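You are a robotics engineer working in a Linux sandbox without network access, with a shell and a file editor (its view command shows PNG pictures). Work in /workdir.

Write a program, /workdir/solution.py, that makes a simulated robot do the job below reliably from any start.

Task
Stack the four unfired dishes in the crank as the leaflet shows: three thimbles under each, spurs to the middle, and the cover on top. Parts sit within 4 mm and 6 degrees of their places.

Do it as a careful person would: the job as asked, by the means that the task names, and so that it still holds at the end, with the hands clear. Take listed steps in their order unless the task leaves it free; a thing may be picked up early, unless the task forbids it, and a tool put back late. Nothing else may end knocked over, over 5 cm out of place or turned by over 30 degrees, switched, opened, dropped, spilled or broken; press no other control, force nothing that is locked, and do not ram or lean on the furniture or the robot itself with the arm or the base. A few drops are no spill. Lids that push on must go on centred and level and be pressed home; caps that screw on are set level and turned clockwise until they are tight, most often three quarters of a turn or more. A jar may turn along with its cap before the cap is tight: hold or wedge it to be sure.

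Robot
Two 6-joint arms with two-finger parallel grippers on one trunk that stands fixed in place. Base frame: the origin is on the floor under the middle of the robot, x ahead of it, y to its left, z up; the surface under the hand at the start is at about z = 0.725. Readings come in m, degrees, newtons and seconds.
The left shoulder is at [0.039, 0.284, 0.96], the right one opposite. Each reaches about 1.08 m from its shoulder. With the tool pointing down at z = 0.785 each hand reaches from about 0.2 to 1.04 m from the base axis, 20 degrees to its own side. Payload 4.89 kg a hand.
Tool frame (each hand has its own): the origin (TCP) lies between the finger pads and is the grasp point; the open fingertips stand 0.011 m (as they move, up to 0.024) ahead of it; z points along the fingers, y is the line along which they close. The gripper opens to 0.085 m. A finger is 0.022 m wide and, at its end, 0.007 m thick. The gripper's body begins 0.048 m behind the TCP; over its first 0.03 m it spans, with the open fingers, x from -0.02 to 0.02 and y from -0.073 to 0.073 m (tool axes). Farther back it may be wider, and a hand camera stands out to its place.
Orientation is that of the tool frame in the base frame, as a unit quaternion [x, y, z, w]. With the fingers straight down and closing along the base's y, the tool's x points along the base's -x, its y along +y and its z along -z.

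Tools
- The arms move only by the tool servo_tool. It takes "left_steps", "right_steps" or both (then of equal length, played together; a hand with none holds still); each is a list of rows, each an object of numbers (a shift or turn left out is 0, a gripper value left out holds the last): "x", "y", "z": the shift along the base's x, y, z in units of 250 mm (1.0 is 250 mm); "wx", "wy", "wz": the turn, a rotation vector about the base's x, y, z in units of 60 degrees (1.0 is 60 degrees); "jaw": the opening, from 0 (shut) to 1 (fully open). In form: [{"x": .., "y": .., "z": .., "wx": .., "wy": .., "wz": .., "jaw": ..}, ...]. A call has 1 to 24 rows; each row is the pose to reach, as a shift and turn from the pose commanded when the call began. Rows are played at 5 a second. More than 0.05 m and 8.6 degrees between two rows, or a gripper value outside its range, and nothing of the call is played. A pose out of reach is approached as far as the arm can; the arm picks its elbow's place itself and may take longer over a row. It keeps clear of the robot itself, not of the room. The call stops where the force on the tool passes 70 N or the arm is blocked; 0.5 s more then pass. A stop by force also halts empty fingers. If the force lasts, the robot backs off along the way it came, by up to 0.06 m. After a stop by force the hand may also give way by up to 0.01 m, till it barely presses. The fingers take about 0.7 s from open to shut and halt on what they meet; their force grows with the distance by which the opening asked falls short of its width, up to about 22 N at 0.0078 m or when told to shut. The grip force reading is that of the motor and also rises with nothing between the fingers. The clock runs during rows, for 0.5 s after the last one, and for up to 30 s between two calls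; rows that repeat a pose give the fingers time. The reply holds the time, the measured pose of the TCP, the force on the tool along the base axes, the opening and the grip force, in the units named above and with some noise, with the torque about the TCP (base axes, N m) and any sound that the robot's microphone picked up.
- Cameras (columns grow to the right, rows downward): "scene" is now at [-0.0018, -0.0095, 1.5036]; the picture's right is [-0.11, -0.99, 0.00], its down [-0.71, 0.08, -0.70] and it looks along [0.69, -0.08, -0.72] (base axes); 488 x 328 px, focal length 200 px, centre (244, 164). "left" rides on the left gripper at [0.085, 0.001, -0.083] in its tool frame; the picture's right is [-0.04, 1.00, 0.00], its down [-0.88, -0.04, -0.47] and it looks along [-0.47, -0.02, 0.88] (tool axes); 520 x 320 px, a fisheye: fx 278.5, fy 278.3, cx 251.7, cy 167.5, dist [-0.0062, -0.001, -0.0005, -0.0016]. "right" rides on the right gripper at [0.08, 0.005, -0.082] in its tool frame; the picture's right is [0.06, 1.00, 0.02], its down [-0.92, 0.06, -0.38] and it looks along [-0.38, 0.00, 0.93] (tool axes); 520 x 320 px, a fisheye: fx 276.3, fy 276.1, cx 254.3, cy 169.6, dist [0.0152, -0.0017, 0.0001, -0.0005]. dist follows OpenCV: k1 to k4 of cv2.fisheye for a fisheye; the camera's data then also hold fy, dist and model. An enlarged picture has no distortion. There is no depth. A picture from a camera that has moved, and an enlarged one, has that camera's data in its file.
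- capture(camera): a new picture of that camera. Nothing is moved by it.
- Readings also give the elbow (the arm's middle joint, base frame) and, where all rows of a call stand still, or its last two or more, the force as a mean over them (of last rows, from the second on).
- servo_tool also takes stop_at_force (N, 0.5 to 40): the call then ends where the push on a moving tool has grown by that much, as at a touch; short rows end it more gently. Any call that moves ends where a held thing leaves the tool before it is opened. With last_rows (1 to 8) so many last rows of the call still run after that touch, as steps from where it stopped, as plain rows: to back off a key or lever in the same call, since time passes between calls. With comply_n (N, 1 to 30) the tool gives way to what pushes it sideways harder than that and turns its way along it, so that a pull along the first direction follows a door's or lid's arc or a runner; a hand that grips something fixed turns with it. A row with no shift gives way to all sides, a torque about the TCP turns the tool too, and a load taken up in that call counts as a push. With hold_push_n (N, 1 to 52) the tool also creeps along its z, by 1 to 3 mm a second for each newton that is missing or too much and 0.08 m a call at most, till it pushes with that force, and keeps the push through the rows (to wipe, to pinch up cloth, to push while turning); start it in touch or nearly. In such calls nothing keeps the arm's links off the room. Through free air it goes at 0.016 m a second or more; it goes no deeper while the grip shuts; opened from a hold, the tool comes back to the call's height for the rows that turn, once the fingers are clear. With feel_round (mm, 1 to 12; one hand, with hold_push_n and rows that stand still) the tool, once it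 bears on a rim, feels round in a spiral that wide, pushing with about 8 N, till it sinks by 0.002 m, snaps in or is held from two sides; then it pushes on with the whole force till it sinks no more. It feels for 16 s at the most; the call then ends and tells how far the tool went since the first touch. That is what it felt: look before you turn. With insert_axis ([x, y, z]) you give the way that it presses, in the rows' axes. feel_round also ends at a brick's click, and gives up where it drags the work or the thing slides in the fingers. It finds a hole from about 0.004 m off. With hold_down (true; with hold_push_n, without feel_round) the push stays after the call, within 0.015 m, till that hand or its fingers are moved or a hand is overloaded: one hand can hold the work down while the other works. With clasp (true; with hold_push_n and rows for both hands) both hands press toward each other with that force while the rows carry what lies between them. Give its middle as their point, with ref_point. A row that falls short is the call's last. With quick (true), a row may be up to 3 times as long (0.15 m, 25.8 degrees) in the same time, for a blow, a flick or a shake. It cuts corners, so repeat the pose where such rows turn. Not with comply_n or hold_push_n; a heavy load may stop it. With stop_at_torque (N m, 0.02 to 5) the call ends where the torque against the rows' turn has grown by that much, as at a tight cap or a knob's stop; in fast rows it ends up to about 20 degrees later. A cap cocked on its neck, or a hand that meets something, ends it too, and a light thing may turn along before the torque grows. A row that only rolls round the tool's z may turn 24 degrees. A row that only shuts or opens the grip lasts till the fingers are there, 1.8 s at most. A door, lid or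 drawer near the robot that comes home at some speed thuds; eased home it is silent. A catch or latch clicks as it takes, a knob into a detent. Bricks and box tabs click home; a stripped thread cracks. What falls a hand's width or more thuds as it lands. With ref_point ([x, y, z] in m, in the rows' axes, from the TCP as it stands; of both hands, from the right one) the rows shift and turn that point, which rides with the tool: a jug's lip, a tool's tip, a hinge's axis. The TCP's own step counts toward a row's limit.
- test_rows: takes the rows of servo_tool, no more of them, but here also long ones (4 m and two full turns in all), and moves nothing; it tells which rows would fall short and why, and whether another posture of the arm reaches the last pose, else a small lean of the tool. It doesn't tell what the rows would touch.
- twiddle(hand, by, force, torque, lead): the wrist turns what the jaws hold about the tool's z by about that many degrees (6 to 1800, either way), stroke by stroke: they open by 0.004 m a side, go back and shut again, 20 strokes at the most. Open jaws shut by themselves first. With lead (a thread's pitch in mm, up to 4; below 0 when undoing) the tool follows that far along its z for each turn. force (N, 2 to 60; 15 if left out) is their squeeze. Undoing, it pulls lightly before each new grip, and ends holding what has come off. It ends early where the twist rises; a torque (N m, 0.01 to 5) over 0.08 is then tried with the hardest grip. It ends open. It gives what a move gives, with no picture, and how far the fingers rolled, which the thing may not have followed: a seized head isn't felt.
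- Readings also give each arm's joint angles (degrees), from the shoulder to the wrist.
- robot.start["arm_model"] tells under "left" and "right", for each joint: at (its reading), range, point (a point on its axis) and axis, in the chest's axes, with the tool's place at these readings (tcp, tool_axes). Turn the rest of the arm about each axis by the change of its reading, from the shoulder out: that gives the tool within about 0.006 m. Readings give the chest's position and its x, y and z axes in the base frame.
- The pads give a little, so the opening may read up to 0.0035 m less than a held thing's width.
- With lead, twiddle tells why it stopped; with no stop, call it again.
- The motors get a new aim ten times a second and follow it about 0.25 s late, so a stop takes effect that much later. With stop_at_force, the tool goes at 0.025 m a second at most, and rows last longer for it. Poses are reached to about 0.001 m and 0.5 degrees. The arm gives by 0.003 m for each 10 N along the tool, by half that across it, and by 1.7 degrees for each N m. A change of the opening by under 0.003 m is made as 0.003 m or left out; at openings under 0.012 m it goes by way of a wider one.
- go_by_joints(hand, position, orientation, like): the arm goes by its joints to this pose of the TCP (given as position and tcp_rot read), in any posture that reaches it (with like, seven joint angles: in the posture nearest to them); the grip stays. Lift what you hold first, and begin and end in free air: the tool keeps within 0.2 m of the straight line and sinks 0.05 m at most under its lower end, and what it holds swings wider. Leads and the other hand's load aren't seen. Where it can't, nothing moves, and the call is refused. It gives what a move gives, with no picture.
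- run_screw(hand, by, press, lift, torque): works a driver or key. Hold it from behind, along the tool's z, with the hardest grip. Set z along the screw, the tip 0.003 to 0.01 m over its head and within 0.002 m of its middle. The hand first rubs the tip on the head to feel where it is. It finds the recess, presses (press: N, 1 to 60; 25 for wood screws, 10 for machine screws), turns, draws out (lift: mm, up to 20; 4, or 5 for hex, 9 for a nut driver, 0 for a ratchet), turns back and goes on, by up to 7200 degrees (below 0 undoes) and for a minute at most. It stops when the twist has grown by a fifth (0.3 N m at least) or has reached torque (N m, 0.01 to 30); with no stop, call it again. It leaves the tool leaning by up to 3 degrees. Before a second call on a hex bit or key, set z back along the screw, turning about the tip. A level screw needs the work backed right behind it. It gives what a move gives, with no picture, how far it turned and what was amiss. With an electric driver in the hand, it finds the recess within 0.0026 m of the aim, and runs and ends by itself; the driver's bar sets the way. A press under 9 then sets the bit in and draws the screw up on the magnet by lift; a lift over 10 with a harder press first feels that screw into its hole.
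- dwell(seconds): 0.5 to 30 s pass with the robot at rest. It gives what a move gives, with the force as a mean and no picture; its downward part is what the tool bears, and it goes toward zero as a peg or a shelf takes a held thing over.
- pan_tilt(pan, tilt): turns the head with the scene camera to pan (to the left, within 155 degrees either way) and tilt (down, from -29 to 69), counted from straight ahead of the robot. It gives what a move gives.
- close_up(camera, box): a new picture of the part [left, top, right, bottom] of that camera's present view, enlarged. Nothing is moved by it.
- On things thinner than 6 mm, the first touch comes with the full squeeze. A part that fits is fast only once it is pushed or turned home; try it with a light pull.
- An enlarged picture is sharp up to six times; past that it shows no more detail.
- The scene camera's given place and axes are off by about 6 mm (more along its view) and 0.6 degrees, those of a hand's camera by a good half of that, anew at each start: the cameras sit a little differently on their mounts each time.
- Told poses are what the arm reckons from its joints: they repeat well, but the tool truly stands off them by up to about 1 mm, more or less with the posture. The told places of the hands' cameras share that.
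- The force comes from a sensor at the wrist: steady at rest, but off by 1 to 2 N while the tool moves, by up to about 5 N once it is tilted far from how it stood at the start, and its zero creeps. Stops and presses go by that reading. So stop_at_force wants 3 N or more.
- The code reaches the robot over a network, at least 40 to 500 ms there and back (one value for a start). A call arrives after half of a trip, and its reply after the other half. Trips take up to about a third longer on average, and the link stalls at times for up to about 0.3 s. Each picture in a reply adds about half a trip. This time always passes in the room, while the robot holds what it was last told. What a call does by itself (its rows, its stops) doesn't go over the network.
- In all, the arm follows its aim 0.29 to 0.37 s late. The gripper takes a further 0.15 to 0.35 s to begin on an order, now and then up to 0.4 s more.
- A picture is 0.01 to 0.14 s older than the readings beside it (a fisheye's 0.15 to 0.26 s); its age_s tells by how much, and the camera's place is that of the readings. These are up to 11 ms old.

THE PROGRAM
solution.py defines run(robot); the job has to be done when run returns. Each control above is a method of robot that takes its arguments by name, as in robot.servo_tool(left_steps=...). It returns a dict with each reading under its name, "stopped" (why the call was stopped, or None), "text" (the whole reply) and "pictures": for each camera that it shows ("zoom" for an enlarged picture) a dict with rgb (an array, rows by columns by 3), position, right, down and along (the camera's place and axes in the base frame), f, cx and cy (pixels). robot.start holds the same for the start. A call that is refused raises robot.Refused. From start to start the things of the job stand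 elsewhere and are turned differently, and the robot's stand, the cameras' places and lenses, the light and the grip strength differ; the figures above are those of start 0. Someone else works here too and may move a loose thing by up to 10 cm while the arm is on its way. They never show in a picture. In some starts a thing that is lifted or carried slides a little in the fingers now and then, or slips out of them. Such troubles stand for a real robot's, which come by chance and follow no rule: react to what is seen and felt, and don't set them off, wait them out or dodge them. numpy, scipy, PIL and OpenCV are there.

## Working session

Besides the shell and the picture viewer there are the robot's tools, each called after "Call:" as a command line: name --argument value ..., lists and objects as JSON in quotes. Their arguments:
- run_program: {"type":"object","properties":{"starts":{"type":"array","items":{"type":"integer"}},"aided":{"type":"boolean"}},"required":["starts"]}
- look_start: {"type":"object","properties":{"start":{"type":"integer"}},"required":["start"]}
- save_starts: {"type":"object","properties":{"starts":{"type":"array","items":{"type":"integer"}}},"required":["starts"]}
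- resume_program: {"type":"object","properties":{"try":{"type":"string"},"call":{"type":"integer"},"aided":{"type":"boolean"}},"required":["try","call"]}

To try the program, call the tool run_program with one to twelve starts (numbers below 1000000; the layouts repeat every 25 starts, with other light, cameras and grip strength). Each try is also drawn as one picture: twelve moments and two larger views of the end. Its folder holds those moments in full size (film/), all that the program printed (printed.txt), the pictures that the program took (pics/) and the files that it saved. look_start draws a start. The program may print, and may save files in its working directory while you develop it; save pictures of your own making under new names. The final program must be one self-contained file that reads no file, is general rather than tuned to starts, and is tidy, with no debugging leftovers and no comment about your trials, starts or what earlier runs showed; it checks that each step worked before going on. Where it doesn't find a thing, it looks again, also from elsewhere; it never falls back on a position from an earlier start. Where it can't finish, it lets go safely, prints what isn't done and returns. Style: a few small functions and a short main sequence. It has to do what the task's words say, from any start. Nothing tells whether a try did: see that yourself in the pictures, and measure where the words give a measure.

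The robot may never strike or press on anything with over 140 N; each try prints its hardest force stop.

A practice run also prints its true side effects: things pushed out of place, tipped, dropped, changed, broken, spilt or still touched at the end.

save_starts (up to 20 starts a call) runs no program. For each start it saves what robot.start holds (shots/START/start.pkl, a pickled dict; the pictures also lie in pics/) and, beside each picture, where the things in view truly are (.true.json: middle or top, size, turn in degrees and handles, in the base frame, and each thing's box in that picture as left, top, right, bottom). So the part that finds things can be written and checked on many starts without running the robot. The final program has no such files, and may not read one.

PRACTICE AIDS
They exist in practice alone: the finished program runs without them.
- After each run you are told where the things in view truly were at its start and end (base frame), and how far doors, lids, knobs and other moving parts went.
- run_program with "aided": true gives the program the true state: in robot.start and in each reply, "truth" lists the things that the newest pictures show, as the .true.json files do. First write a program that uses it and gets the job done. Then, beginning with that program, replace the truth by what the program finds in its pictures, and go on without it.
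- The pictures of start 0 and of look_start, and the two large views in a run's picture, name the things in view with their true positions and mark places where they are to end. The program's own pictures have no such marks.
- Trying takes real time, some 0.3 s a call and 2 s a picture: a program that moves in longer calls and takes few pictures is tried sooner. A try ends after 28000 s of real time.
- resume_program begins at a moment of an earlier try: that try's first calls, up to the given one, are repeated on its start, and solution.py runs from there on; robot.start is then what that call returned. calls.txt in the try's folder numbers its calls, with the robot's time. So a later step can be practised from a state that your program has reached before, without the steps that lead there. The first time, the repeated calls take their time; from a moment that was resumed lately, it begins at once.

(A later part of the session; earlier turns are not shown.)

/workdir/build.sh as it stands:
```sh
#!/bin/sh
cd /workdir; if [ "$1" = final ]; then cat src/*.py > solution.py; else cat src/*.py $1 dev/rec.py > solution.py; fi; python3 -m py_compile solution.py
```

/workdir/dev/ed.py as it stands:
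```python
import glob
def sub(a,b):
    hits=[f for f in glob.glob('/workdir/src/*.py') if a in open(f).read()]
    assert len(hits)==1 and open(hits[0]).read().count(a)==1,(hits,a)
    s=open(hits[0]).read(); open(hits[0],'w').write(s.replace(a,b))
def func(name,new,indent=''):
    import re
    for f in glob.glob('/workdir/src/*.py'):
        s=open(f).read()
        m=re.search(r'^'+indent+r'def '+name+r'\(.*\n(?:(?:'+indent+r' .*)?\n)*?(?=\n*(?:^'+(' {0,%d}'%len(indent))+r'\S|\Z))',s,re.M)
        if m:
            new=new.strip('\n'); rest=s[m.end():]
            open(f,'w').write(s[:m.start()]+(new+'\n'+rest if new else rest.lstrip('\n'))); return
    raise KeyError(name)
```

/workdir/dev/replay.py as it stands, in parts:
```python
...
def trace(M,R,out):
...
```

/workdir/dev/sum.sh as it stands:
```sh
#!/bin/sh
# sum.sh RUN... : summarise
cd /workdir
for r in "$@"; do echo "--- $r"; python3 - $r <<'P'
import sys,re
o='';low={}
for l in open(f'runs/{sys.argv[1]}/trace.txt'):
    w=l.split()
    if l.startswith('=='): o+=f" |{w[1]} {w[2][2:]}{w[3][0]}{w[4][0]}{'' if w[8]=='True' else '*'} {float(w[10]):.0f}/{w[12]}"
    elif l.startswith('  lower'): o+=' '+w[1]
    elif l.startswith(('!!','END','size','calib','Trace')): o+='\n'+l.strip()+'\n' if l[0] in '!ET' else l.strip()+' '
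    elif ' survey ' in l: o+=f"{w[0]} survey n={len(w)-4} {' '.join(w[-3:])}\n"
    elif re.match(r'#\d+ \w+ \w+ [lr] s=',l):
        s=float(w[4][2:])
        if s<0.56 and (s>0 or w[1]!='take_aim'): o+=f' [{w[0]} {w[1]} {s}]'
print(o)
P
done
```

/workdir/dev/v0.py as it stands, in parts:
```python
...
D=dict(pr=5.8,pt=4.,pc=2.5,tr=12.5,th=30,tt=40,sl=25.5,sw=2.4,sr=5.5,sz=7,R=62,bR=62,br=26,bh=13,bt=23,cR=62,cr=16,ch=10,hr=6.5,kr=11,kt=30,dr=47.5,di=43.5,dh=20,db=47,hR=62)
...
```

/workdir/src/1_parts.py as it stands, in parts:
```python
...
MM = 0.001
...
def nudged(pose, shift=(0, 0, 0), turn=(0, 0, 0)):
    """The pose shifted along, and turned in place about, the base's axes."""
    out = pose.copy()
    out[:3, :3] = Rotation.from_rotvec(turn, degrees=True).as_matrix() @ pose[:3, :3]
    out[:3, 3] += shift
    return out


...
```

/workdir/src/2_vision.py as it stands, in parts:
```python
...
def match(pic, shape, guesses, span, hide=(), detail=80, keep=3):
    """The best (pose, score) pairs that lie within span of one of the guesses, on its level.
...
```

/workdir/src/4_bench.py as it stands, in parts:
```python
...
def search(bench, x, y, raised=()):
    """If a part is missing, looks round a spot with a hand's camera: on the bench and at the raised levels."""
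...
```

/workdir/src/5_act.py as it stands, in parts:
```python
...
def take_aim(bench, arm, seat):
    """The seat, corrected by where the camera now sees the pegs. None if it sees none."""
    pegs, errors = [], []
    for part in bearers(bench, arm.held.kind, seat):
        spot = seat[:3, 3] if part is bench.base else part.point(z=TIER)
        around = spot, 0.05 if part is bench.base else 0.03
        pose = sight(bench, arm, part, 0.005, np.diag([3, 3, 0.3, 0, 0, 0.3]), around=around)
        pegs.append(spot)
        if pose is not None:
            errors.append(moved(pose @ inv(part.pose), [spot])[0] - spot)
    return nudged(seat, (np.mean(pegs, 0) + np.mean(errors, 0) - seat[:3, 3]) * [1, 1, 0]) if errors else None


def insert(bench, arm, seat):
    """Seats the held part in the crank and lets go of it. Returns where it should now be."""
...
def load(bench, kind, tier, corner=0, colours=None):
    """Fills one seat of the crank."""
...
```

```bash
cd /workdir && awk '/n=3 dish/,/n=4 thimble/' runs/028_start77/trace.txt | cut -c1-170 | head -26; python3 - <<'E'
import glob,re,numpy as np,collections
S=collections.defaultdict(list); D=[]
for f in sorted(glob.glob('runs/02[678]*/trace.txt')):
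    for l in open(f):
        m=re.match(r'#(\d+) (\w+) (\w+) . s=([\d.]+) .* d \[([^\]]*)\]',l)
        if m and float(m[4])>0: S[m[2],m[3]].append((float(m[4]),f[5:8]+'_'+f[14:-10]+'#'+m[1]))
        if m and m[2]=='inspect' and m[3]!='thimble': D.append((round(np.hypot(*np.array(m[5].split(),float)[:2]),1),m[3],f[5:-10],m[1]))
for k,v in S.items(): v.sort(); print(k,len(v),'p2 %.2f p10 %.2f'%tuple(np.percentile([x[0] for x in v],[2,10])),*[f'{a}:{b}' for a,b in v if 0.3<a<0.56][:7])
print([tuple(map(str,d)) for d in sorted(D)[-8:]])
E
```

```text
== #126 n=3 dish left cost 16.9 final True rel -60.0 lean 25 head -59.2->-74.2 goal [840.9  42.4 739.2] -14.2
  #127 t=327.4 l [870.4 288.1 793.8] F [0.9, 1.1, -0.4] w 0.0172 
#128 pick dish l s=0.96 [834.  259.  718.8] 0.8 d [-0.4 -0.3 -0.5] [-0.   0.1  0.1]
  #129 t=331.1 l [869.6 288.2 754.1] F [0.9, 1.4, 0.5] w 0.0172 
  #130 t=333.4 l [869.7 288.2 754.1] F [1.2, 2.1, 0.6] w 0.0075 
  #131 t=335.6 l [870.8 288.1 803.2] F [0.3, 1.2, -1.6] w 0.0075 
  #132 t=338.9 l [870.1 104.7 824.6] F [0.5, 1.3, -1.4] w 0.0075 
#133 check_hold dish l s=0.87 [829.4  85.2 789.8] -13.6 d [ 1.  -0.3  0.8] [-0.1  0.1  0.2]
#134 take_aim thimble l s=0.73 [886.2  -1.9 732.2] 136.2 d [ 0.1 -0.7 -0.1] [-0.  -0.   0.2]
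#135 take_aim thimble l s=0.52 [862.7  99.2 731.8] -105.6 d [ 5.9 -3.8  0. ] [-0.  0.  0.]
#136 take_aim thimble l s=0.76 [781.6  25.1 732.1] 15.9 d [ 0.1 -0.4  0. ] [ 0.  0. -0.]
  #137 t=343.9 l [883.6  60.2 824. ] F [0.2, 1.5, -1.0] w 0.0075 
  #138 t=345.8 l [885.1  60.3 817.3] F [0.2, 1.0, -0.9] w 0.0075 
  #139 t=347.6 l [884.3  60.1 810.7] F [0.2, 1.4, -0.6] w 0.0075 
#140 check_hold dish l s=0.89 [843.1  40.6 775.6] -14.2 d [-0.4 -0.3 -0.3] [ 0.3  0.5 -0.1]
  #141 t=354.5 l [884.6  60.3 778.1] F [0.2, 1.9, -0.7] w 0.0075 
  #142 t=356.4 l [884.6  60.2 774.3] F [0.2, 1.1, 0.2] w 0.0075 
  lower -0.2 F [0.2, 1.1, 0.2] w 0.0075
  #143 t=358.7 l [884.6  60.2 774.2] F [0.6, 0.8, 0.3] w 0.0168 
  #144 t=361.0 l [884.6  60.1 823.5] F [0.6, 1.5, -0.5] w 0.0168 
  #145 t=363.5 l [826.   87.6 869. ] F [1.1, 1.4, -0.4] w 0.0852 
#146 inspect dish l s=0.94 [844.3  41.  739.5] -14.3 d [1.  0.3 0.4] [ 0.2 -0.8 -0.1]
#147 inspect thimble l s=0.70 [886.4  -1.8 732.3] 137.5 d [ 0.3 -0.5  0. ] [ 0.  -0.   1.4]
#148 inspect thimble l s=0.77 [857.  102.3 731.9] -106.0 d [ 0.3 -0.7  0. ] [ 0.  -0.  -0.3]
#149 inspect thimble l s=0.71 [781.8  25.1 732.1] 16.9 d [ 0.4 -0.3  0. ] [-0.  0.  1.]
  #150 t=369.9 l [715.4 337.9 809.3] F [1.2, 1.2, -0.5] w 0.0852 
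('find_base', 'base') 86 p2 0.29 p10 0.85
('look_at', 'thimble') 438 p2 0.18 p10 0.78 0.34:028_76#373 0.41:028_76#371
('pick', 'thimble') 390 p2 0.74 p10 0.78 0.5:027_58#536
('check_hold', 'thimble') 781 p2 0.57 p10 0.67 0.34:027_58#607 0.43:028_55#356 0.46:027_31#313 0.53:027_31#168 0.53:027_31#82 0.54:027_31#160 0.54:027_31#77
('take_aim', 'base') 94 p2 0.89 p10 0.91
('inspect', 'thimble') 1036 p2 0.65 p10 0.70 0.54:027_31#133
('look_at', 'dish') 118 p2 0.92 p10 0.94
('pick', 'dish') 118 p2 0.89 p10 0.93
('check_hold', 'dish') 232 p2 0.77 p10 0.83
('take_aim', 'thimble') 589 p2 0.36 p10 0.66 0.36:027_31#371 0.36:027_54#470 0.51:028_56#441 0.52:028_77#135
('inspect', 'dish') 115 p2 0.90 p10 0.93
('look_at', 'cover') 29 p2 0.89 p10 0.90
('pick', 'cover') 28 p2 0.86 p10 0.88
('check_hold', 'cover') 58 p2 0.69 p10 0.79
('inspect', 'cover') 28 p2 0.89 p10 0.90
[('1.2', 'dish', '027_start57', '262'), ('1.2', 'dish', '027_start57', '361'), ('1.3', 'dish', '028_start36', '409'), ('1.4', 'dish', '028_start60', '563'), ('1.5', 'dish', '027_start31', '254'), ('1.5', 'dish', '028_start61', '150'), ('1.5', 'dish', '028_start61', '245'), ('2.0', 'dish', '027_start57', '161')]
```

```bash
cd /workdir && python3 - <<'E'
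import glob,re,numpy as np
D=[]
for f in sorted(glob.glob('runs/02[3-8]*/trace.txt')):
    for l in open(f):
        if l.startswith('=='): kind=l.split()[3]; n0=int(l.split()[1][1:]); n=l.split()[2]
        m=re.match(r'#(\d+) take_aim (\w+) . s=([\d.]+) .* d \[([^\]]*)\]',l)
        if m and float(m[3])>0.48: D.append((round(float(np.hypot(*np.array(m[4].split(),float)[:2])),1),m[3],kind,m[2],f[5:-10],m[1]))
        if 'left the tool' in l and 'MISHAP' not in l: print(f[5:-10],kind,n,'call +',int(l.split()[0][1:])-n0,re.search(r'\[.*?\]',l)[0])
print(len(D)); [print(d) for d in sorted(D)[-9:]]
E
```

```text
023_start11 thimble n=5 call + 5 [ 693.8 -349.8  815.1]
023_start11 cover n=16 call + 6 [1005.1 -364.4  908. ]
023_start5 thimble n=1 call + 5 [821.9 215.1 785.1]
023_start5 thimble n=1 call + 5 [822.1 214.8 785.2]
023_start6 thimble n=1 call + 6 [ 912.9 -523.6  798.5]
026_start26 thimble n=0 call + 7 [814.5 229.  793. ]
026_start37 thimble n=6 call + 5 [ 777.2 -315.1  808. ]
026_start37 thimble n=6 call + 5 [ 774.1 -266.9  808.6]
027_start54 thimble n=14 call + 5 [ 794.  -328.1  803.1]
027_start58 thimble n=2 call + 5 [829.6 -88.3 798.9]
027_start58 thimble n=8 call + 5 [583.3 238.3 798.8]
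027_start58 thimble n=13 call + 5 [ 764.  -119.3  797.9]
027_start58 thimble n=13 call + 5 [683.1 205.2 798.5]
027_start62 thimble n=5 call + 5 [683.7 238.5 807.9]
028_start52 thimble n=14 call + 5 [ 721.5 -274.2  804.8]
028_start56 thimble n=2 call + 6 [ 864.1 -605.4  797.7]
028_start56 dish n=3 call + 6 [ 841.7 -292.2  819.4]
028_start56 dish n=3 call + 6 [ 750.9 -194.9  820.3]
028_start58 thimble n=0 call + 6 [865.8 146.2 791.2]
028_start58 thimble n=0 call + 6 [834.9 146.  814.9]
028_start58 thimble n=8 call + 5 [721.9  -6.  791.8]
028_start60 thimble n=10 call + 5 [ 659.7 -354.2  808.1]
028_start76 thimble n=13 call + 6 [715.9 149.3 870.5]
810
(2.5, '0.73', 'dish', 'thimble', '027_start59', '200')
(2.5, '0.93', 'thimble', 'base', '028_start61', '92')
(2.6, '0.72', 'dish', 'thimble', '027_start59', '525')
(2.6, '0.72', 'thimble', 'thimble', '028_start61', '208')
(2.7, '0.96', 'thimble', 'base', '027_start59', '175')
(2.8, '0.68', 'dish', 'thimble', '027_start59', '202')
(2.9, '0.80', 'thimble', 'thimble', '025_start6', '276')
(4.9, '0.55', 'dish', 'thimble', '025_start29', '495')
(7.0, '0.52', 'dish', 'thimble', '028_start77', '135')
```

```bash
cd /workdir && python3 - <<'E'
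import sys; sys.path.insert(0,'dev')
from ed import *
sub('''    return nudged(seat, (np.mean(pegs, 0)''','''    errors = [error for error in errors if norm(error) < min(map(norm, errors)) + 2 * MM]   # no outliers
    return nudged(seat, (np.mean(pegs, 0)''')
E
cat > dev/inject.py <<'E'

INJECT = lambda kind, stacked: {'thimble': 0.12, 'dish': 0.3, 'cover': 0.6}[kind]
INJECT_MAX, INJECT_ROWS = 5, (3, 24)
E
./build.sh dev/inject.py
```

```text
(no output)
```

Call:
run_program --starts '[79,80,81,82,83,84,85,87]' --aided true

```text
start 79: the program ran to its end; ended at 2269 s after 693 calls; force stops 0; side effects: none; picture: runs/029_start79/film.png
truly, at the start (base frame, m): crank base middle [0.879, 0.122, 0.734], turned 89.0 degrees; kiln thimble middle [0.638, 0.295, 0.743], turned 68.0 degrees; kiln thimble middle [0.808, -0.196, 0.743], turned 2.0 degrees; kiln thimble middle [0.631, 0.223, 0.743], turned 128.0 degrees; unfired dish middle [0.829, 0.569, 0.733], turned 19.0 degrees; kiln thimble middle [0.713, -0.193, 0.743], turned 75.0 degrees; kiln thimble middle [0.612, 0.409, 0.743], turned -11.0 degrees; kiln thimble middle [0.664, -0.02, 0.743], turned 61.0 degrees; unfired dish middle [0.954, -0.024, 0.733], turned 44.0 degrees; kiln thimble middle [0.587, 0.309, 0.743], turned -90.0 degrees; kiln thimble middle [0.92, -0.295, 0.743], turned 64.0 degrees; kiln thimble middle [0.763, 0.432, 0.743], turned 19.0 degrees; unfired dish middle [0.86, 0.292, 0.733], turned -79.0 degrees; kiln thimble middle [0.799, -0.332, 0.743], turned 49.0 degrees; kiln thimble middle [0.739, 0.269, 0.743], turned -70.0 degrees; kiln thimble middle [0.734, -0.049, 0.743], turned -91.0 degrees
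truly, at the end (base frame, m): crank base middle [0.879, 0.122, 0.734], turned 89.0 degrees; kiln thimble middle [0.839, 0.123, 0.82], turned -1.0 degrees; kiln thimble middle [0.922, 0.073, 0.82], turned 119.0 degrees; kiln thimble middle [0.923, 0.073, 0.851], turned 119.0 degrees; unfired dish middle [0.894, 0.121, 0.754], turned -14.0 degrees; kiln thimble middle [0.922, 0.073, 0.788], turned 119.0 degrees; kiln thimble middle [0.838, 0.123, 0.789], turned -1.0 degrees; kiln thimble middle [0.924, 0.17, 0.851], turned -121.0 degrees; unfired dish middle [0.895, 0.122, 0.785], turned 56.0 degrees; kiln thimble middle [0.924, 0.17, 0.788], turned -121.0 degrees; kiln thimble middle [0.922, 0.073, 0.757], turned 119.0 degrees; kiln thimble middle [0.839, 0.123, 0.757], turned -1.0 degrees; unfired dish middle [0.896, 0.122, 0.816], turned -90.0 degrees; kiln thimble middle [0.84, 0.122, 0.851], turned -1.0 degrees; kiln thimble middle [0.924, 0.17, 0.757], turned -121.0 degrees; kiln thimble middle [0.924, 0.17, 0.82], turned -121.0 degrees
the right hand did not get there: test drop; looking again
the left hand did not get there: test drop; looking again
the left hand did not get there: test drop; looking again
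the right hand did not get there: test drop; looking again
the right hand did not get there: test drop; looking again

start 80: the program ran to its end; ended at 1366 s after 559 calls; force stops 0; side effects: none; picture: runs/029_start80/film.png
truly, at the start (base frame, m): crank base middle [0.817, 0.135, 0.732], turned -82.0 degrees; kiln thimble middle [0.709, 0.305, 0.741], turned 166.0 degrees; kiln thimble middle [0.611, 0.287, 0.741], turned 17.0 degrees; kiln thimble middle [0.744, 0.337, 0.741], turned -169.0 degrees; unfired dish middle [0.862, -0.019, 0.731], turned -65.0 degrees; kiln thimble middle [0.811, -0.273, 0.741], turned -50.0 degrees; kiln thimble middle [0.77, 0.243, 0.741], turned 168.0 degrees; kiln thimble middle [0.62, -0.106, 0.741], turned -61.0 degrees; unfired dish middle [0.689, 0.515, 0.731], turned 143.0 degrees; kiln thimble middle [0.728, 0.377, 0.741], turned -29.0 degrees; kiln thimble middle [0.94, 0.103, 0.741], turned 43.0 degrees; kiln thimble middle [0.621, -0.006, 0.741], turned -80.0 degrees; unfired dish middle [0.835, -0.17, 0.731], turned 141.0 degrees; kiln thimble middle [0.695, -0.011, 0.741], turned -90.0 degrees; kiln thimble middle [0.644, 0.398, 0.741], turned -138.0 degrees; kiln thimble middle [0.713, -0.258, 0.741], turned 40.0 degrees
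truly, at the end (base frame, m): crank base middle [0.817, 0.135, 0.732], turned -82.0 degrees; kiln thimble middle [0.857, 0.141, 0.85], turned -171.0 degrees; kiln thimble middle [0.781, 0.08, 0.818], turned 70.0 degrees; kiln thimble middle [0.858, 0.141, 0.818], turned -171.0 degrees; unfired dish middle [0.802, 0.132, 0.751], turned -56.0 degrees; kiln thimble middle [0.858, 0.141, 0.755], turned -171.0 degrees; kiln thimble middle [0.781, 0.08, 0.755], turned 69.0 degrees; kiln thimble middle [0.766, 0.177, 0.85], turned -51.0 degrees; unfired dish middle [0.805, 0.13, 0.783], turned 110.0 degrees; kiln thimble middle [0.766, 0.177, 0.787], turned -51.0 degrees; kiln thimble middle [0.766, 0.177, 0.755], turned -51.0 degrees; kiln thimble middle [0.766, 0.176, 0.818], turned -51.0 degrees; unfired dish middle [0.801, 0.132, 0.815], turned 159.0 degrees; kiln thimble middle [0.78, 0.08, 0.85], turned 69.0 degrees; kiln thimble middle [0.858, 0.142, 0.787], turned -172.0 degrees; kiln thimble middle [0.781, 0.08, 0.787], turned 69.0 degrees
the left hand did not get there: test drop; looking again
the right hand did not get there: test drop; looking again

start 81: the program ran to its end; ended at 1880 s after 732 calls; force stops 0; side effects: none; picture: runs/029_start81/film.png
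truly, at the start (base frame, m): crank base middle [0.818, -0.163, 0.727], turned -5.0 degrees; kiln thimble middle [0.579, -0.073, 0.736], turned -70.0 degrees; kiln thimble middle [0.671, -0.471, 0.736], turned 160.0 degrees; kiln thimble middle [0.676, -0.097, 0.736], turned -43.0 degrees; unfired dish middle [0.764, -0.372, 0.726], turned 55.0 degrees; kiln thimble middle [0.874, -0.597, 0.736], turned 36.0 degrees; kiln thimble middle [0.811, 0.09, 0.736], turned -165.0 degrees; kiln thimble middle [0.657, -0.398, 0.736], turned 141.0 degrees; unfired dish middle [0.705, 0.079, 0.726], turned -95.0 degrees; kiln thimble middle [0.671, 0.214, 0.736], turned -38.0 degrees; kiln thimble middle [0.577, -0.552, 0.736], turned -95.0 degrees; kiln thimble middle [0.942, 0.029, 0.736], turned -120.0 degrees; unfired dish middle [0.842, 0.241, 0.726], turned 83.0 degrees; kiln thimble middle [0.91, -0.536, 0.736], turned -119.0 degrees; kiln thimble middle [0.772, -0.003, 0.736], turned -136.0 degrees; kiln thimble middle [0.631, -0.513, 0.736], turned -170.0 degrees
truly, at the end (base frame, m): crank base middle [0.818, -0.163, 0.727], turned -5.0 degrees; kiln thimble middle [0.822, -0.123, 0.781], turned -96.0 degrees; kiln thimble middle [0.862, -0.211, 0.843], turned 144.0 degrees; kiln thimble middle [0.767, -0.201, 0.843], turned 25.0 degrees; unfired dish middle [0.817, -0.179, 0.746], turned 67.0 degrees; kiln thimble middle [0.766, -0.201, 0.75], turned 24.0 degrees; kiln thimble middle [0.862, -0.211, 0.75], turned 144.0 degrees; kiln thimble middle [0.862, -0.211, 0.781], turned 145.0 degrees; unfired dish middle [0.817, -0.179, 0.777], turned -116.0 degrees; kiln thimble middle [0.766, -0.201, 0.812], turned 25.0 degrees; kiln thimble middle [0.823, -0.123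, 0.812], turned -95.0 degrees; kiln thimble middle [0.766, -0.201, 0.781], turned 24.0 degrees; unfired dish middle [0.817, -0.177, 0.808], turned 59.0 degrees; kiln thimble middle [0.822, -0.123, 0.75], turned -95.0 degrees; kiln thimble middle [0.862, -0.211, 0.812], turned 145.0 degrees; kiln thimble middle [0.823, -0.123, 0.843], turned -95.0 degrees
the right hand did not get there: test drop; looking again
the right hand did not get there: test drop; looking again
the thimble does not go home; looking again
the thimble does not go home; looking again

start 82: the program ran to its end; ended at 4869 s after 1182 calls; force stops 0; side effects: thimble on the floor; thimble on the floor; thimble was dropped, not set down; picture: runs/029_start82/film.png
truly, at the start (base frame, m): crank base middle [0.9, -0.037, 0.744], turned -35.0 degrees; kiln thimble middle [0.99, 0.274, 0.752], turned -164.0 degrees; kiln thimble middle [0.742, -0.254, 0.752], turned -37.0 degrees; kiln thimble middle [0.871, 0.32, 0.752], turned 38.0 degrees; unfired dish middle [0.661, 0.279, 0.742], turned 127.0 degrees; kiln thimble middle [0.746, -0.405, 0.752], turned -113.0 degrees; kiln thimble middle [0.796, 0.158, 0.752], turned 12.0 degrees; kiln thimble middle [0.807, -0.385, 0.752], turned -22.0 degrees; unfired dish middle [0.683, -0.025, 0.742], turned -16.0 degrees; kiln thimble middle [0.761, 0.111, 0.752], turned 54.0 degrees; kiln thimble middle [0.797, -0.33, 0.752], turned -94.0 degrees; kiln thimble middle [0.709, 0.085, 0.752], turned -96.0 degrees; unfired dish middle [1.016, -0.22, 0.742], turned -180.0 degrees; kiln thimble middle [0.712, -0.201, 0.752], turned -139.0 degrees; kiln thimble middle [0.796, 0.261, 0.752], turned 48.0 degrees; kiln thimble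 middle [0.789, -0.455, 0.752], turned 157.0 degrees
truly, at the end (base frame, m): crank base middle [0.9, -0.037, 0.744], turned -35.0 degrees; kiln thimble middle [0.923, -0.005, 0.766], turned -125.0 degrees; kiln thimble middle [0.837, -0.046, 0.796], turned -4.0 degrees; kiln thimble middle [0.837, -0.046, 0.766], turned -4.0 degrees; unfired dish middle [0.892, -0.051, 0.762], turned 108.0 degrees; kiln thimble middle [0.923, -0.005, 0.796], turned -125.0 degrees; kiln thimble middle [0.87, 0.016, 0.745], turned -54.0 degrees; kiln thimble middle [0.837, -0.046, 0.827], turned -5.0 degrees; unfired dish middle [0.891, -0.05, 0.793], turned 4.0 degrees; kiln thimble middle [0.452, 0.027, 0.016], turned -36.0 degrees; kiln thimble middle [0.915, -0.099, 0.827], turned 115.0 degrees; kiln thimble middle [0.924, -0.005, 0.827], turned -125.0 degrees; unfired dish middle [0.892, -0.05, 0.824], turned -169.0 degrees; kiln thimble middle [0.916, -0.099, 0.796], turned 116.0 degrees; kiln thimble middle [1.134, -0.254, 0.016], turned -53.0 degrees; kiln thimble middle [0.916, -0.099, 0.766], turned 116.0 degrees
the thimble is not where it was; looking again
the left hand did not get there: test drop; looking again
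the left hand did not get there: test drop; looking again
the thimble is not where it was; looking again
the thimble is not where it was; looking again
the thimble is not where it was; looking again
the left hand did not get there: test drop; looking again
the thimble is not where it was; looking again
the left hand did not get there: test drop; looking again
the thimble is not where it was; looking again
the next part is not to be seen, or no hand can get at it; looking again
the next part is not to be seen, or no hand can get at it; looking again
the next part is not to be seen, or no hand can get at it; looking again
the next part is not to be seen, or no hand can get at it; looking again
the next part is not to be seen, or no hand can get at it; looking again
the next part is not to be seen, or no hand can get at it; looking again
the next part is not to be seen, or no hand can get at it; looking again
the next part is not to be seen, or no hand can get at it; looking again
the next part is not to be seen, or no hand can get at it; looking again
the next part is not to be seen, or no hand can get at it; looking again
the next part is not to be seen, or no hand can get at it; looking again
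Not done, a thimble could not be stacked. Left to stack: {'cover': 1, 'dish': 1, 'thimble': 3}

start 83: the program ran to its end; ended at 1596 s after 580 calls; force stops 0; side effects: none; picture: runs/029_start83/film.png
truly, at the start (base frame, m): crank base middle [0.817, 0.11, 0.728], turned 78.0 degrees; kiln thimble middle [0.652, 0.3, 0.736], turned -92.0 degrees; kiln thimble middle [0.82, -0.03, 0.736], turned -149.0 degrees; kiln thimble middle [0.614, 0.185, 0.736], turned -179.0 degrees; unfired dish middle [0.864, -0.3, 0.726], turned -91.0 degrees; kiln thimble middle [0.736, -0.136, 0.736], turned 96.0 degrees; kiln thimble middle [0.584, 0.239, 0.736], turned -36.0 degrees; kiln thimble middle [0.697, -0.222, 0.736], turned 107.0 degrees; unfired dish middle [0.967, -0.148, 0.726], turned 31.0 degrees; kiln thimble middle [0.657, 0.201, 0.736], turned 130.0 degrees; kiln thimble middle [0.889, -0.072, 0.736], turned -168.0 degrees; kiln thimble middle [0.924, 0.404, 0.736], turned 98.0 degrees; unfired dish middle [0.831, 0.421, 0.726], turned -152.0 degrees; kiln thimble middle [0.832, -0.091, 0.736], turned -122.0 degrees; kiln thimble middle [0.717, 0.225, 0.736], turned 20.0 degrees; kiln thimble middle [0.778, -0.12, 0.736], turned -56.0 degrees
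truly, at the end (base frame, m): crank base middle [0.818, 0.11, 0.728], turned 78.0 degrees; kiln thimble middle [0.868, 0.146, 0.778], turned -132.0 degrees; kiln thimble middle [0.868, 0.146, 0.749], turned -132.0 degrees; kiln thimble middle [0.848, 0.058, 0.837], turned 108.0 degrees; unfired dish middle [0.832, 0.106, 0.746], turned -63.0 degrees; kiln thimble middle [0.849, 0.057, 0.808], turned 108.0 degrees; kiln thimble middle [0.868, 0.146, 0.808], turned -132.0 degrees; kiln thimble middle [0.849, 0.056, 0.778], turned 109.0 degrees; unfired dish middle [0.832, 0.108, 0.775], turned 50.0 degrees; kiln thimble middle [0.868, 0.147, 0.837], turned -132.0 degrees; kiln thimble middle [0.781, 0.117, 0.778], turned -12.0 degrees; kiln thimble middle [0.781, 0.117, 0.749], turned -10.0 degrees; unfired dish middle [0.831, 0.107, 0.804], turned -178.0 degrees; kiln thimble middle [0.849, 0.056, 0.749], turned 108.0 degrees; kiln thimble middle [0.781, 0.118, 0.808], turned -12.0 degrees; kiln thimble middle [0.781, 0.118, 0.837], turned -10.0 degrees
the left hand did not get there: test drop; looking again
the thimble is not where it was; looking again
the left hand did not get there: test drop; looking again

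start 84: the program ran to its end; ended at 2801 s after 1035 calls; force stops 0; side effects: crank cover was dropped, not set down; picture: runs/029_start84/film.png
truly, at the start (base frame, m): crank base middle [0.898, 0.047, 0.736], turned -174.0 degrees; kiln thimble middle [0.871, 0.395, 0.745], turned -128.0 degrees; kiln thimble middle [0.706, -0.292, 0.745], turned -25.0 degrees; kiln thimble middle [0.675, 0.321, 0.745], turned 135.0 degrees; unfired dish middle [0.966, 0.384, 0.735], turned 105.0 degrees; kiln thimble middle [0.727, -0.138, 0.745], turned -37.0 degrees; kiln thimble middle [0.782, 0.247, 0.745], turned -170.0 degrees; kiln thimble middle [0.669, -0.367, 0.745], turned -12.0 degrees; unfired dish middle [0.884, -0.138, 0.735], turned -59.0 degrees; kiln thimble middle [0.729, 0.321, 0.745], turned 102.0 degrees; kiln thimble middle [1.0, -0.116, 0.745], turned 48.0 degrees; kiln thimble middle [0.708, 0.379, 0.745], turned -164.0 degrees; unfired dish middle [0.872, -0.352, 0.735], turned -105.0 degrees; kiln thimble middle [1.018, -0.281, 0.745], turned 78.0 degrees; kiln thimble middle [0.68, 0.257, 0.745], turned 27.0 degrees; kiln thimble middle [0.76, -0.226, 0.745], turned 136.0 degrees
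truly, at the end (base frame, m): crank base middle [0.898, 0.047, 0.736], turned -174.0 degrees; kiln thimble middle [0.941, 0.095, 0.758], turned -144.0 degrees; kiln thimble middle [0.845, 0.084, 0.852], turned -27.0 degrees; kiln thimble middle [0.901, 0.007, 0.82], turned 98.0 degrees; unfired dish middle [0.896, 0.061, 0.755], turned 80.0 degrees; kiln thimble middle [0.845, 0.084, 0.789], turned -25.0 degrees; kiln thimble middle [0.901, 0.007, 0.789], turned 96.0 degrees; kiln thimble middle [0.901, 0.007, 0.851], turned 100.0 degrees; unfired dish middle [0.896, 0.062, 0.786], turned -39.0 degrees; kiln thimble middle [0.845, 0.084, 0.82], turned -26.0 degrees; kiln thimble middle [0.921, 0.086, 0.849], turned -122.0 degrees; unfired dish middle [0.896, 0.063, 0.817], turned -84.0 degrees; kiln thimble middle [0.941, 0.095, 0.789], turned -144.0 degrees; kiln thimble middle [0.94, 0.094, 0.821], turned -144.0 degrees; unfired dish middle [0.891, 0.059, 0.843], turned 116.0 degrees; crank cover middle [0.831, 0.217, 0.739], turned -51.0 degrees
the left hand did not get there: test drop; looking again
the left hand did not get there: test drop; looking again
the left hand did not get there: test drop; looking again
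the left hand did not get there: test drop; looking again
the fingers did not close on the cover; looking again
the left hand did not get there: test drop; looking again
the fingers did not close on the cover; looking again
the fingers did not close on the cover; looking again
the fingers did not close on the cover; looking again
the fingers did not close on the cover; looking again
the fingers did not close on the cover; looking again
the fingers did not close on the cover; looking again
the fingers did not close on the cover; looking again
the fingers did not close on the cover; looking again
the fingers did not close on the cover; looking again
the fingers did not close on the cover; looking again
the fingers did not close on the cover; looking again
the fingers did not close on the cover; looking again
the fingers did not close on the cover; looking again
Not done, a cover could not be stacked. Left to stack: {'cover': 1, 'dish': 0, 'thimble': 0}

start 85: the program ran to its end; ended at 1210 s after 481 calls; force stops 0; side effects: none; picture: runs/029_start85/film.png
truly, at the start (base frame, m): crank base middle [0.871, -0.035, 0.736], turned 105.0 degrees; kiln thimble middle [0.811, 0.224, 0.745], turned -161.0 degrees; kiln thimble middle [0.632, -0.161, 0.745], turned 175.0 degrees; kiln thimble middle [0.723, 0.238, 0.745], turned 41.0 degrees; unfired dish middle [0.826, -0.193, 0.735], turned -143.0 degrees; kiln thimble middle [0.612, -0.207, 0.745], turned -122.0 degrees; kiln thimble middle [1.07, 0.223, 0.745], turned -106.0 degrees; kiln thimble middle [0.648, -0.35, 0.745], turned 142.0 degrees; unfired dish middle [0.985, 0.379, 0.735], turned 175.0 degrees; kiln thimble middle [0.707, 0.138, 0.745], turned -89.0 degrees; kiln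 thimble middle [0.713, -0.099, 0.745], turned 37.0 degrees; kiln thimble middle [0.79, 0.324, 0.745], turned -42.0 degrees; unfired dish middle [0.919, 0.16, 0.735], turned -45.0 degrees; kiln thimble middle [0.741, -0.245, 0.745], turned 70.0 degrees; kiln thimble middle [0.949, 0.271, 0.745], turned -108.0 degrees; kiln thimble middle [0.788, -0.391, 0.745], turned -10.0 degrees
truly, at the end (base frame, m): crank base middle [0.871, -0.035, 0.736], turned 105.0 degrees; kiln thimble middle [0.832, -0.044, 0.849], turned 16.0 degrees; kiln thimble middle [0.898, 0.023, 0.849], turned -105.0 degrees; kiln thimble middle [0.832, -0.044, 0.819], turned 16.0 degrees; unfired dish middle [0.885, -0.03, 0.755], turned -128.0 degrees; kiln thimble middle [0.924, -0.068, 0.849], turned 135.0 degrees; kiln thimble middle [0.899, 0.022, 0.758], turned -103.0 degrees; kiln thimble middle [0.923, -0.068, 0.819], turned 135.0 degrees; unfired dish middle [0.884, -0.03, 0.785], turned 148.0 degrees; kiln thimble middle [0.899, 0.022, 0.788], turned -105.0 degrees; kiln thimble middle [0.832, -0.044, 0.788], turned 16.0 degrees; kiln thimble middle [0.898, 0.022, 0.819], turned -104.0 degrees; unfired dish middle [0.884, -0.031, 0.815], turned -43.0 degrees; kiln thimble middle [0.923, -0.069, 0.788], turned 135.0 degrees; kiln thimble middle [0.924, -0.068, 0.758], turned 136.0 degrees; kiln thimble middle [0.832, -0.045, 0.758], turned 16.0 degrees

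start 87: the program ran to its end; ended at 2366 s after 820 calls; force stops 0; side effects: none; picture: runs/029_start87/film.png
truly, at the start (base frame, m): crank base middle [0.922, 0.027, 0.736], turned -14.0 degrees; kiln thimble middle [0.679, 0.312, 0.745], turned 168.0 degrees; kiln thimble middle [0.699, -0.285, 0.745], turned -132.0 degrees; kiln thimble middle [0.682, 0.25, 0.745], turned 84.0 degrees; unfired dish middle [0.747, 0.198, 0.735], turned 42.0 degrees; kiln thimble middle [0.697, -0.094, 0.745], turned 102.0 degrees; kiln thimble middle [0.856, 0.304, 0.745], turned 41.0 degrees; kiln thimble middle [0.692, -0.404, 0.745], turned -32.0 degrees; unfired dish middle [0.898, 0.177, 0.735], turned -144.0 degrees; kiln thimble middle [0.695, 0.452, 0.745], turned -142.0 degrees; kiln thimble middle [0.787, -0.106, 0.745], turned 136.0 degrees; kiln thimble middle [0.767, 0.383, 0.745], turned -6.0 degrees; unfired dish middle [0.952, -0.357, 0.735], turned 74.0 degrees; kiln thimble middle [1.023, -0.2, 0.745], turned -33.0 degrees; kiln thimble middle [0.909, 0.38, 0.745], turned -29.0 degrees; kiln thimble middle [0.856, -0.26, 0.745], turned 122.0 degrees
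truly, at the end (base frame, m): crank base middle [0.922, 0.027, 0.736], turned -14.0 degrees; kiln thimble middle [0.957, -0.025, 0.816], turned 136.0 degrees; kiln thimble middle [0.931, 0.063, 0.816], turned -104.0 degrees; kiln thimble middle [0.931, 0.064, 0.787], turned -104.0 degrees; unfired dish middle [0.919, 0.013, 0.754], turned 27.0 degrees; kiln thimble middle [0.957, -0.025, 0.787], turned 136.0 degrees; kiln thimble middle [0.867, -0.002, 0.816], turned 16.0 degrees; kiln thimble middle [0.868, -0.002, 0.757], turned 15.0 degrees; unfired dish middle [0.92, 0.012, 0.784], turned -158.0 degrees; kiln thimble middle [0.957, -0.025, 0.846], turned 136.0 degrees; kiln thimble middle [0.957, -0.024, 0.757], turned 136.0 degrees; kiln thimble middle [0.931, 0.064, 0.757], turned -104.0 degrees; unfired dish middle [0.918, 0.012, 0.813], turned 106.0 degrees; kiln thimble middle [0.93, 0.063, 0.846], turned -104.0 degrees; kiln thimble middle [0.868, -0.002, 0.787], turned 16.0 degrees; kiln thimble middle [0.867, -0.002, 0.846], turned 15.0 degrees
the left hand did not get there: test drop; looking again
the right hand did not get there: it fell short; looking again
the right hand did not get there: it fell short; looking again
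the thimble is not where it was; looking again
the left hand did not get there: test drop; looking again
the right hand did not get there: test drop; looking again
the left hand did not get there: test drop; looking again
```

```bash
cd /workdir && awk '/n=7 dish/,/n=8 thimble/' runs/029_start80/trace.txt | grep -v '^  #.* t=.*w [0-9.]* $' | cut -c1-170 | head -30; echo; grep -B6 -A2 'fell short' runs/029_start87/trace.txt | cut -c1-170; dev/sum.sh 029_start81 029_start84 | cut -c1-400 | head -32
```

```text
== #225 n=7 dish left cost 17.3 final True rel 120.0 lean 25 head 120.7->83.5 goal [801.2 132.7 772.1] -36.5
#228 pick dish l s=0.94 [689.6 515.2 719.4] 0.8 d [ 0.4  0.8 -0.3] [0.5 0.1 0.1]
#233 check_hold dish l s=0.84 [795.2  88.4 822.8] -36.3 d [-0.8  0.4 -0.1] [-0.2 -0.6  0.1]
#234 take_aim thimble l s=0.64 [865.6 143.4 765.4] -171.9 d [-0.4  0.5 -0.2] [ 0.   0.  -0.4]
#235 take_aim thimble l s=0.61 [761.2 182.6 764.9] -50.2 d [-0.3  0.4 -0.5] [-0.  -0.   0.4]
#236 take_aim thimble l s=0.00 [773.7  78.7 765.8] 67.7 d [-4.5  5.9  0. ] [0. 0. 0.]
#240 check_hold dish l s=0.83 [802.1 133.  809.8] -36.5 d [ 0.1  0.  -0.2] [-0.1  0.1  0.3]
  lower -0.3 F [0.5, 0.7, -1.6] w 0.0065
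#246 inspect dish l s=0.93 [802.3 133.  772. ] -36.7 d [0.2 0.1 0.3] [ 0.4 -0.5 -0.3]
#247 inspect thimble l s=0.77 [865.8 143.5 765. ] -170.1 d [-0.2  0.6 -0.5] [-0.  -0.   1.4]
#248 inspect thimble l s=0.69 [761.4 182.7 764.7] -47.7 d [-0.1  0.5 -0.7] [ 0.  -0.   2.9]
#249 inspect thimble l s=0.71 [778.3  73.4 764.8] 67.5 d [ 0.   0.6 -1. ] [-0.   0.  -0.3]
#251 look_at thimble l s=0.86 [751.2 338.1 719.1] -168.7 d [ 2.6 -0.7 -0.4] [-0.2 -0.2 -0. ]
== #251 n=8 thimble left cost 18.0 final True rel -146.2 lean 25 head 45.2->42.2 goal [864.5 142.2 796.5] -171.5

size 0.9771 height 0.7243 calib (True, [1.9, 1.8, -6.2]) (True, [1.2, -1.1, -1.5])
  #77 t=193.8 l [ 861.2   41.8 1003.1] F [2.0, 0.4, -0.7] w 0.0852 
  #79 t=221.4 l [ 533.1  435.8 1003.1] F [0.6, 0.0, 0.0] w 0.0852 
  #80 t=225.4 l [330.6 679.4 980. ] F [0.0, 0.0, 0.3] w 0.0852 
  #92 t=262.9 r [ 389.8 -484.9  979.9] F [-0.4, 0.1, -0.5] w 0.0852 
  #93 t=267.7 r [ 416.2 -398.4  879.5] F [-0.1, 0.1, 0.5] w 0.0852 right hand out of reach, approached as far as the arm can: row 20 (row 20: the arm would meet the robot
!! #93 MISHAP the right hand did not get there: it fell short
  #94 t=269.0 l [330.6 679.3 980.1] F [0.0, -0.3, -0.1] w 0.0852 
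  #95 t=270.4 r [ 416.1 -398.3  879.5] F [0.1, -0.2, 0.5] w 0.0852 
--
#114 find_base base l s=0.90 [917.4  11.6 728.4] -44.1 d [-0.1  0.5 -2.1] [ 0.  0. -0.]
size 0.9732 height 0.7253 calib (True, [1.9, 1.8, -6.2]) (True, [1.2, -1.1, -1.5])
  #115 t=315.9 l [ 862.    41.4 1004. ] F [1.9, 0.7, -1.1] w 0.0852 
  #117 t=342.4 l [ 533.1  436.1 1004. ] F [0.4, -0.1, -0.2] w 0.0852 
  #118 t=346.4 l [329.7 680.1 980.1] F [-0.4, 0.3, 0.2] w 0.0852 
  #130 t=382.5 r [ 416.5 -398.4  878.9] F [-0.2, -1.1, -0.5] w 0.0852 right hand out of reach, approached as far as the arm can: row 17 (row 17: the arm would meet the ro
!! #130 MISHAP the right hand did not get there: it fell short
  #131 t=383.9 l [329.9 680.  980.2] F [-0.7, 0.2, 0.0] w 0.0852 
  #132 t=385.3 r [ 416.5 -398.4  878.6] F [-0.2, -1.1, -0.7] w 0.0852 
--- 029_start81
size 1.0255 height 0.7152 calib (True, [4.5, 0.6, -5.3]) (True, [1.7, -0.6, -1.4]) #49 survey n=17 t0.72 t0.70 t1.00
 |#53 0tr 146/25 -0.1 |#73 1tr 169/25 -0.0 |#92 2tr 11/25 -0.4 |#114 3dr 45/25 -0.1 |#139 4tr 169/25
!! #145 MISHAP the right hand did not get there: test drop
#167 survey n=13 t0.74 t0.70 t0.82
 |#171 4tl* -180/23 -1.5 |#189 4tl* -180/23 -2.3 |#205 4tl* -180/23 -1.9 |#218 4tl* -0/-27 -1.8 |#235 4tr 146/25
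!! #243 MISHAP the right hand did not get there: test drop
#267 survey n=13 t0.73 t0.71 t0.71
 |#272 4tr* 0/-21 -0.8 |#291 4tr -169/25 -0.2 |#310 5tr 11/25 0.2 |#329 6tr 34/25 -0.2 |#352 7dr -45/25 0.5 |#377 8tr -169/25 0.1 |#402 9tr 169/25 -0.2 |#422 10tr 146/25 -0.1 |#451 11dl 15/25 [#460 take_aim 0.42] 0.1 |#480 12tr 146/25 [#500 check_hold 0.55] 0.2 |#517 13tr -169/25
!! #554 MISHAP the thimble does not go home
 -0.1#575 survey n=4 c0.84 t0.74 t0.74
 |#577 13tr 169/25 -0.3 |#596 14tr 146/26 [#616 check_hold 0.54]
!! #633 MISHAP the thimble does not go home
 -0.8#655 survey n=3 d0.87 c0.83 t0.74
 |#660 14tr -34/25 -0.4 |#682 15dr -60/25 -1.0 |#707 16cr -90/26 0.9
--- 029_start84
size 1.0183 height 0.7234 calib (True, [1.7, -2.6, 0.9]) (True, [-0.7, 1.4, -2.7]) #42 survey n=17 t0.70 t0.68 t0.66
 |#47 0tl 169/25 -0.3 |#69 1tr -11/35 0.9 |#92 2tr -11/25 0.9 |#119 3dl -30/25 -0.3 |#145 4tl 146/25
!! #151 MISHAP the left hand did not get there: test drop
#173 survey n=13 t0.72 t0.71 t0.69
 |#176 4tl* 0/-35 [#178 pick 0.49]
!! #182 MISHAP the left hand did not get there: test drop
#202 survey n=13 t0.72 t0.69 t0.69
 |#206 4tl* -0/-27 -0.3 |#220 4tl 169/25 -0.3 |#240 5tr 11/25 1.1 |#269 6tl -169/25 0.2 |#296 7dl -60/25 1.4 |#321 8tl 146/25 -0.1 |#351 9tl 34/25 -0.1 |#372 10tl -146/25 -0.2 |#397 11dr -60/25 1.1 |#425 12tl 146/25
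!! #431 MISHAP the left hand did not get there: test drop
#451 survey n=5 t0.80 t0.78 t0.72
 |#454 12tl* 180/63 0.3 |#467 12tl 169/25 -0.0 |#493 13tl -34/25 0.8 |#531 14tr -34/25 1.3 |#558 15dl 15/25 -0.5 |#587 16cl -105/25
!! #593 MISHAP the left hand did not get there: test drop
#616 survey n=1 None b0.87 c1.00
 |#619 16cl 105/25
!! #623 MISHAP the fingers did not close on the cover
```

```bash
cd /workdir && python3 - <<'E'
import pickle,numpy as np
s,l=pickle.load(open('runs/029_start80/log.pkl','rb')); last=None
for i,(n,k,r) in enumerate(l):
    for t in (r.get('truth') or []) if isinstance(r,dict) and r['pictures'] else []:
        if 'dish' in t['name'] and abs(t['centre'][2]-0.783)<0.003 and t['centre']!=last: last=t['centre']; print(i+1,last)
E
grep -E '^==|MISHAP' runs/029_start80/trace.txt | cut -c1-100 | sed -n 9,16p; awk '/== #517/,/MISHAP the thimble does not/' runs/029_start81/trace.txt | grep -v '^  #.* t=.*w [0-9.]* $' | cut -c1-170; awk '/== #596/,/#633 MISHAP/' runs/029_start81/trace.txt | grep -v '^  #.* t=.*w [0-9.]* $' | cut -c1-170; awk '/== #171/,/== #218/' runs/029_start81/trace.txt | grep -v '^  #.* t=.*w [0-9.]* $' | cut -c1-170
```

```text
246 [0.802, 0.132, 0.783]
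463 [0.806, 0.13, 0.783]
513 [0.805, 0.13, 0.783]
== #251 n=8 thimble left cost 18.0 final True rel -146.2 lean 25 head 45.2->42.2 goal [864.5 142.2 7
== #270 n=9 thimble left cost 17.5 final True rel 146.2 lean 25 head 66.9->94.7 goal [761.4 182.8 79
== #290 n=10 thimble left cost 17.9 final True rel 168.8 lean 25 head -174.6->-122.8 goal [777.7  73
== #315 n=11 dish right cost 17.2 final True rel 75.0 lean 25 head 34.0->53.5 goal [801.2 132.7 803.
== #345 n=12 thimble left cost 17.8 final True rel 146.2 lean 25 head -47.7->-25.3 goal [864.5 142.2
== #366 n=13 thimble left cost 17.7 final True rel -33.8 lean 25 head -94.9->-85.3 goal [761.4 182.8
== #395 n=14 thimble left cost 18.6 final True rel 168.8 lean 25 head 79.0->-122.8 goal [777.7  73.1
== #418 n=15 dish left cost 17.2 final True rel 60.0 lean 25 head 84.2->53.5 goal [801.2 132.7 835.6
== #517 n=13 thimble right cost 17.4 final True rel -168.8 lean 25 head 21.3->96.0 goal [ 823.6 -115.8  821.6] -95.3
#519 pick thimble r s=0.84 [ 637.9 -511.8  714.7] -170.0 d [-0.2 -0.  -0.4] [-0.1 -0.   0. ]
#524 check_hold thimble r s=0.77 [ 827.8 -160.7  847.8] -95.4 d [-0.2 -0.   0.3] [0.1 0.1 0. ]
#525 take_aim thimble r s=0.84 [ 823.8 -114.9  790.4] -95.6 d [ 0.5 -0.4  0.4] [ 0. -0.  0.]
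#529 check_hold thimble r s=0.57 [ 823.1 -116.6  830.8] -95.3 d [ 0.2 -1.7 -4.2] [-0.4 -0.   0.1]
#532 check_hold thimble r s=0.57 [ 829.2 -169.4  848.9] -95.1 d [-0.2  1.   1.2] [ 1.8  0.1 -0.1]
#533 take_aim thimble r s=0.80 [ 823.7 -115.   790.6] -95.6 d [ 0.5 -0.5  0.6] [-0. -0.  0.]
#537 check_hold thimble r s=0.60 [ 823.5 -116.6  834. ] -95.9 d [ 0.4 -1.5 -0.8] [-1.9 -0.4 -0.6]
#540 check_hold thimble r s=0.59 [ 830.5 -183.6  849. ] -95.1 d [-0.4  1.5  1. ] [1.9 0.3 0.2]
#541 take_aim thimble r s=0.82 [ 823.7 -114.7  790.7] -95.6 d [ 0.4 -0.2  0.7] [ 0. -0.  0.]
#545 check_hold thimble r s=0.59 [ 823.5 -116.4  833.4] -95.2 d [ 0.3 -0.9 -0.9] [-1.8 -0.1 -0. ]
#548 check_hold thimble r s=0.58 [ 832.  -204.1  868.6] -95.2 d [-0.6  1.2  0.5] [1.9 0.2 0.1]
#549 take_aim thimble r s=0.85 [ 823.5 -114.6  790.7] -95.6 d [ 0.2 -0.   0.7] [-0. -0.  0.]
#553 check_hold thimble r s=0.75 [ 823.5 -114.   837.8] -95.1 d [0.2 0.2 3. ] [-1.6 -0.2 -0. ]
!! #554 MISHAP the thimble does not go home
== #596 n=14 thimble right cost 17.7 final True rel 146.2 lean 26 head 103.5->171.0 goal [ 760.9 -204.4  821.6] 24.7
#598 pick thimble r s=0.86 [671.4 -92.1 714.8] -42.5 d [ 0.6 -0.2 -0.4] [-0.3 -0.3  0.2]
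#603 check_hold thimble r s=0.80 [ 806.  -212.2  848. ] 24.7 d [0.6 0.  0.2] [-0.2  0.1 -0. ]
#604 take_aim thimble r s=0.64 [ 759.9 -203.1  790.3] 25.0 d [-0.  -0.3  0.7] [0. 0. 0.]
#608 check_hold thimble r s=0.56 [ 760.7 -203.4  831.7] 23.9 d [ 0.8 -0.1 -3.3] [ 0.2  1.4 -0.8]
#611 check_hold thimble r s=0.65 [ 815.6 -213.3  845.8] 24.0 d [-0.2 -0.2 -1.8] [-0.   0.3 -0.7]
#612 take_aim thimble r s=0.62 [ 759.8 -203.2  790.2] 24.8 d [-0.1 -0.4  0.6] [-0.   0.  -0.1]
#616 check_hold thimble r s=0.54 [ 759.8 -203.   836.8] 25.0 d [-0.1  0.3  2.1] [ 0.1 -0.1  0.4]
#619 check_hold thimble r s=0.64 [ 820.7 -218.3  867. ] 24.6 d [-0.3 -0.1 -0.2] [-0.  -0.   0.2]
#620 take_aim thimble r s=0.60 [ 759.7 -203.1  790.3] 24.6 d [-0.2 -0.3  0.7] [-0.   0.  -0.3]
#624 check_hold thimble r s=0.77 [ 759.2 -203.4  837.4] 25.5 d [0.  0.2 3.1] [-0.3 -1.7  0.8]
#627 check_hold thimble r s=0.81 [ 817.9 -226.7  858.1] 24.6 d [-0.3 -0.2  0.1] [0.  0.1 0.1]
#628 take_aim thimble r s=0.57 [ 759.9 -203.2  790.5] 25.0 d [ 0.  -0.4  0.9] [-0.  0.  0.]
#632 check_hold thimble r s=0.57 [ 761.1 -203.5  830.2] 26.3 d [ 2.1 -0.4 -4.3] [-0.4 -0.9  1.2]
!! #633 MISHAP the thimble does not go home
== #171 n=4 thimble left cost 119.8 final False rel -180.0 lean 23 head -62.0->-60.0 goal [852.5  13.  727.6] 120.0
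#173 pick thimble l s=0.60 [878.7 -31.3 724.7] 39.8 d [-0.1  0.5 -1.6] [ 0.6 -3.9 -0.3]
#178 check_hold thimble l s=0.69 [851.4  12.3 747.5] 108.7 d [-0.8 -0.8  0.1] [ 0.  -0.4  1.2]
  lower -1.5 F [1.1, 0.1, 0.1] w 0.0245
#189 look_at thimble r s=0.78 [853.3  12.5 728. ] 135.8 d [ 0.4 -0.7  2. ] [-0.   0.6 -0.6]
== #189 n=4 thimble left cost 120.5 final False rel -180.0 lean 23 head -60.4->-60.0 goal [812.5 113.  727.6] 120.0
#194 pick thimble l s=0.72 [853.1  13.1 727.6] 111.5 d [-0.2  0.7 -0.3] [ 1.3 -0.2 -0.2]
#199 check_hold thimble l s=0.68 [811.5 112.6 745.4] 126.9 d [-0.4  0.4 -2.3] [ 0.9  0.7 -0. ]
  lower -2.3 F [0.4, 0.4, 0.6] w 0.0241
#205 look_at thimble l s=0.71 [812.9 113.1 726.6] 126.3 d [ 0.4 -0.1  1.2] [-0.2  0.2  0.4]
== #205 n=4 thimble left cost 120.5 final False rel -180.0 lean 23 head -59.2->-60.0 goal [612.5 133.  727.6] 120.0
#207 pick thimble l s=0.69 [812.9 113.  727.4] 142.9 d [-0.  -0.1  0.8] [0.6 1.5 0. ]
#212 check_hold thimble l s=0.65 [611.6 132.9 746.4] 115.6 d [-0.6 -0.  -1.7] [1.  0.4 0.5]
  lower -1.9 F [0.4, 0.7, 1.8] w 0.0245
#218 look_at thimble l s=0.70 [613.  132.2 726. ] 76.5 d [ 0.6 -0.5  1.2] [ 0.6 -1.2 -1. ]
== #218 n=4 thimble left cost 24.2 final False rel -0.0 lean -27 head -60.1->-90.0 goal [860.    0.  715.2] -90.0
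```

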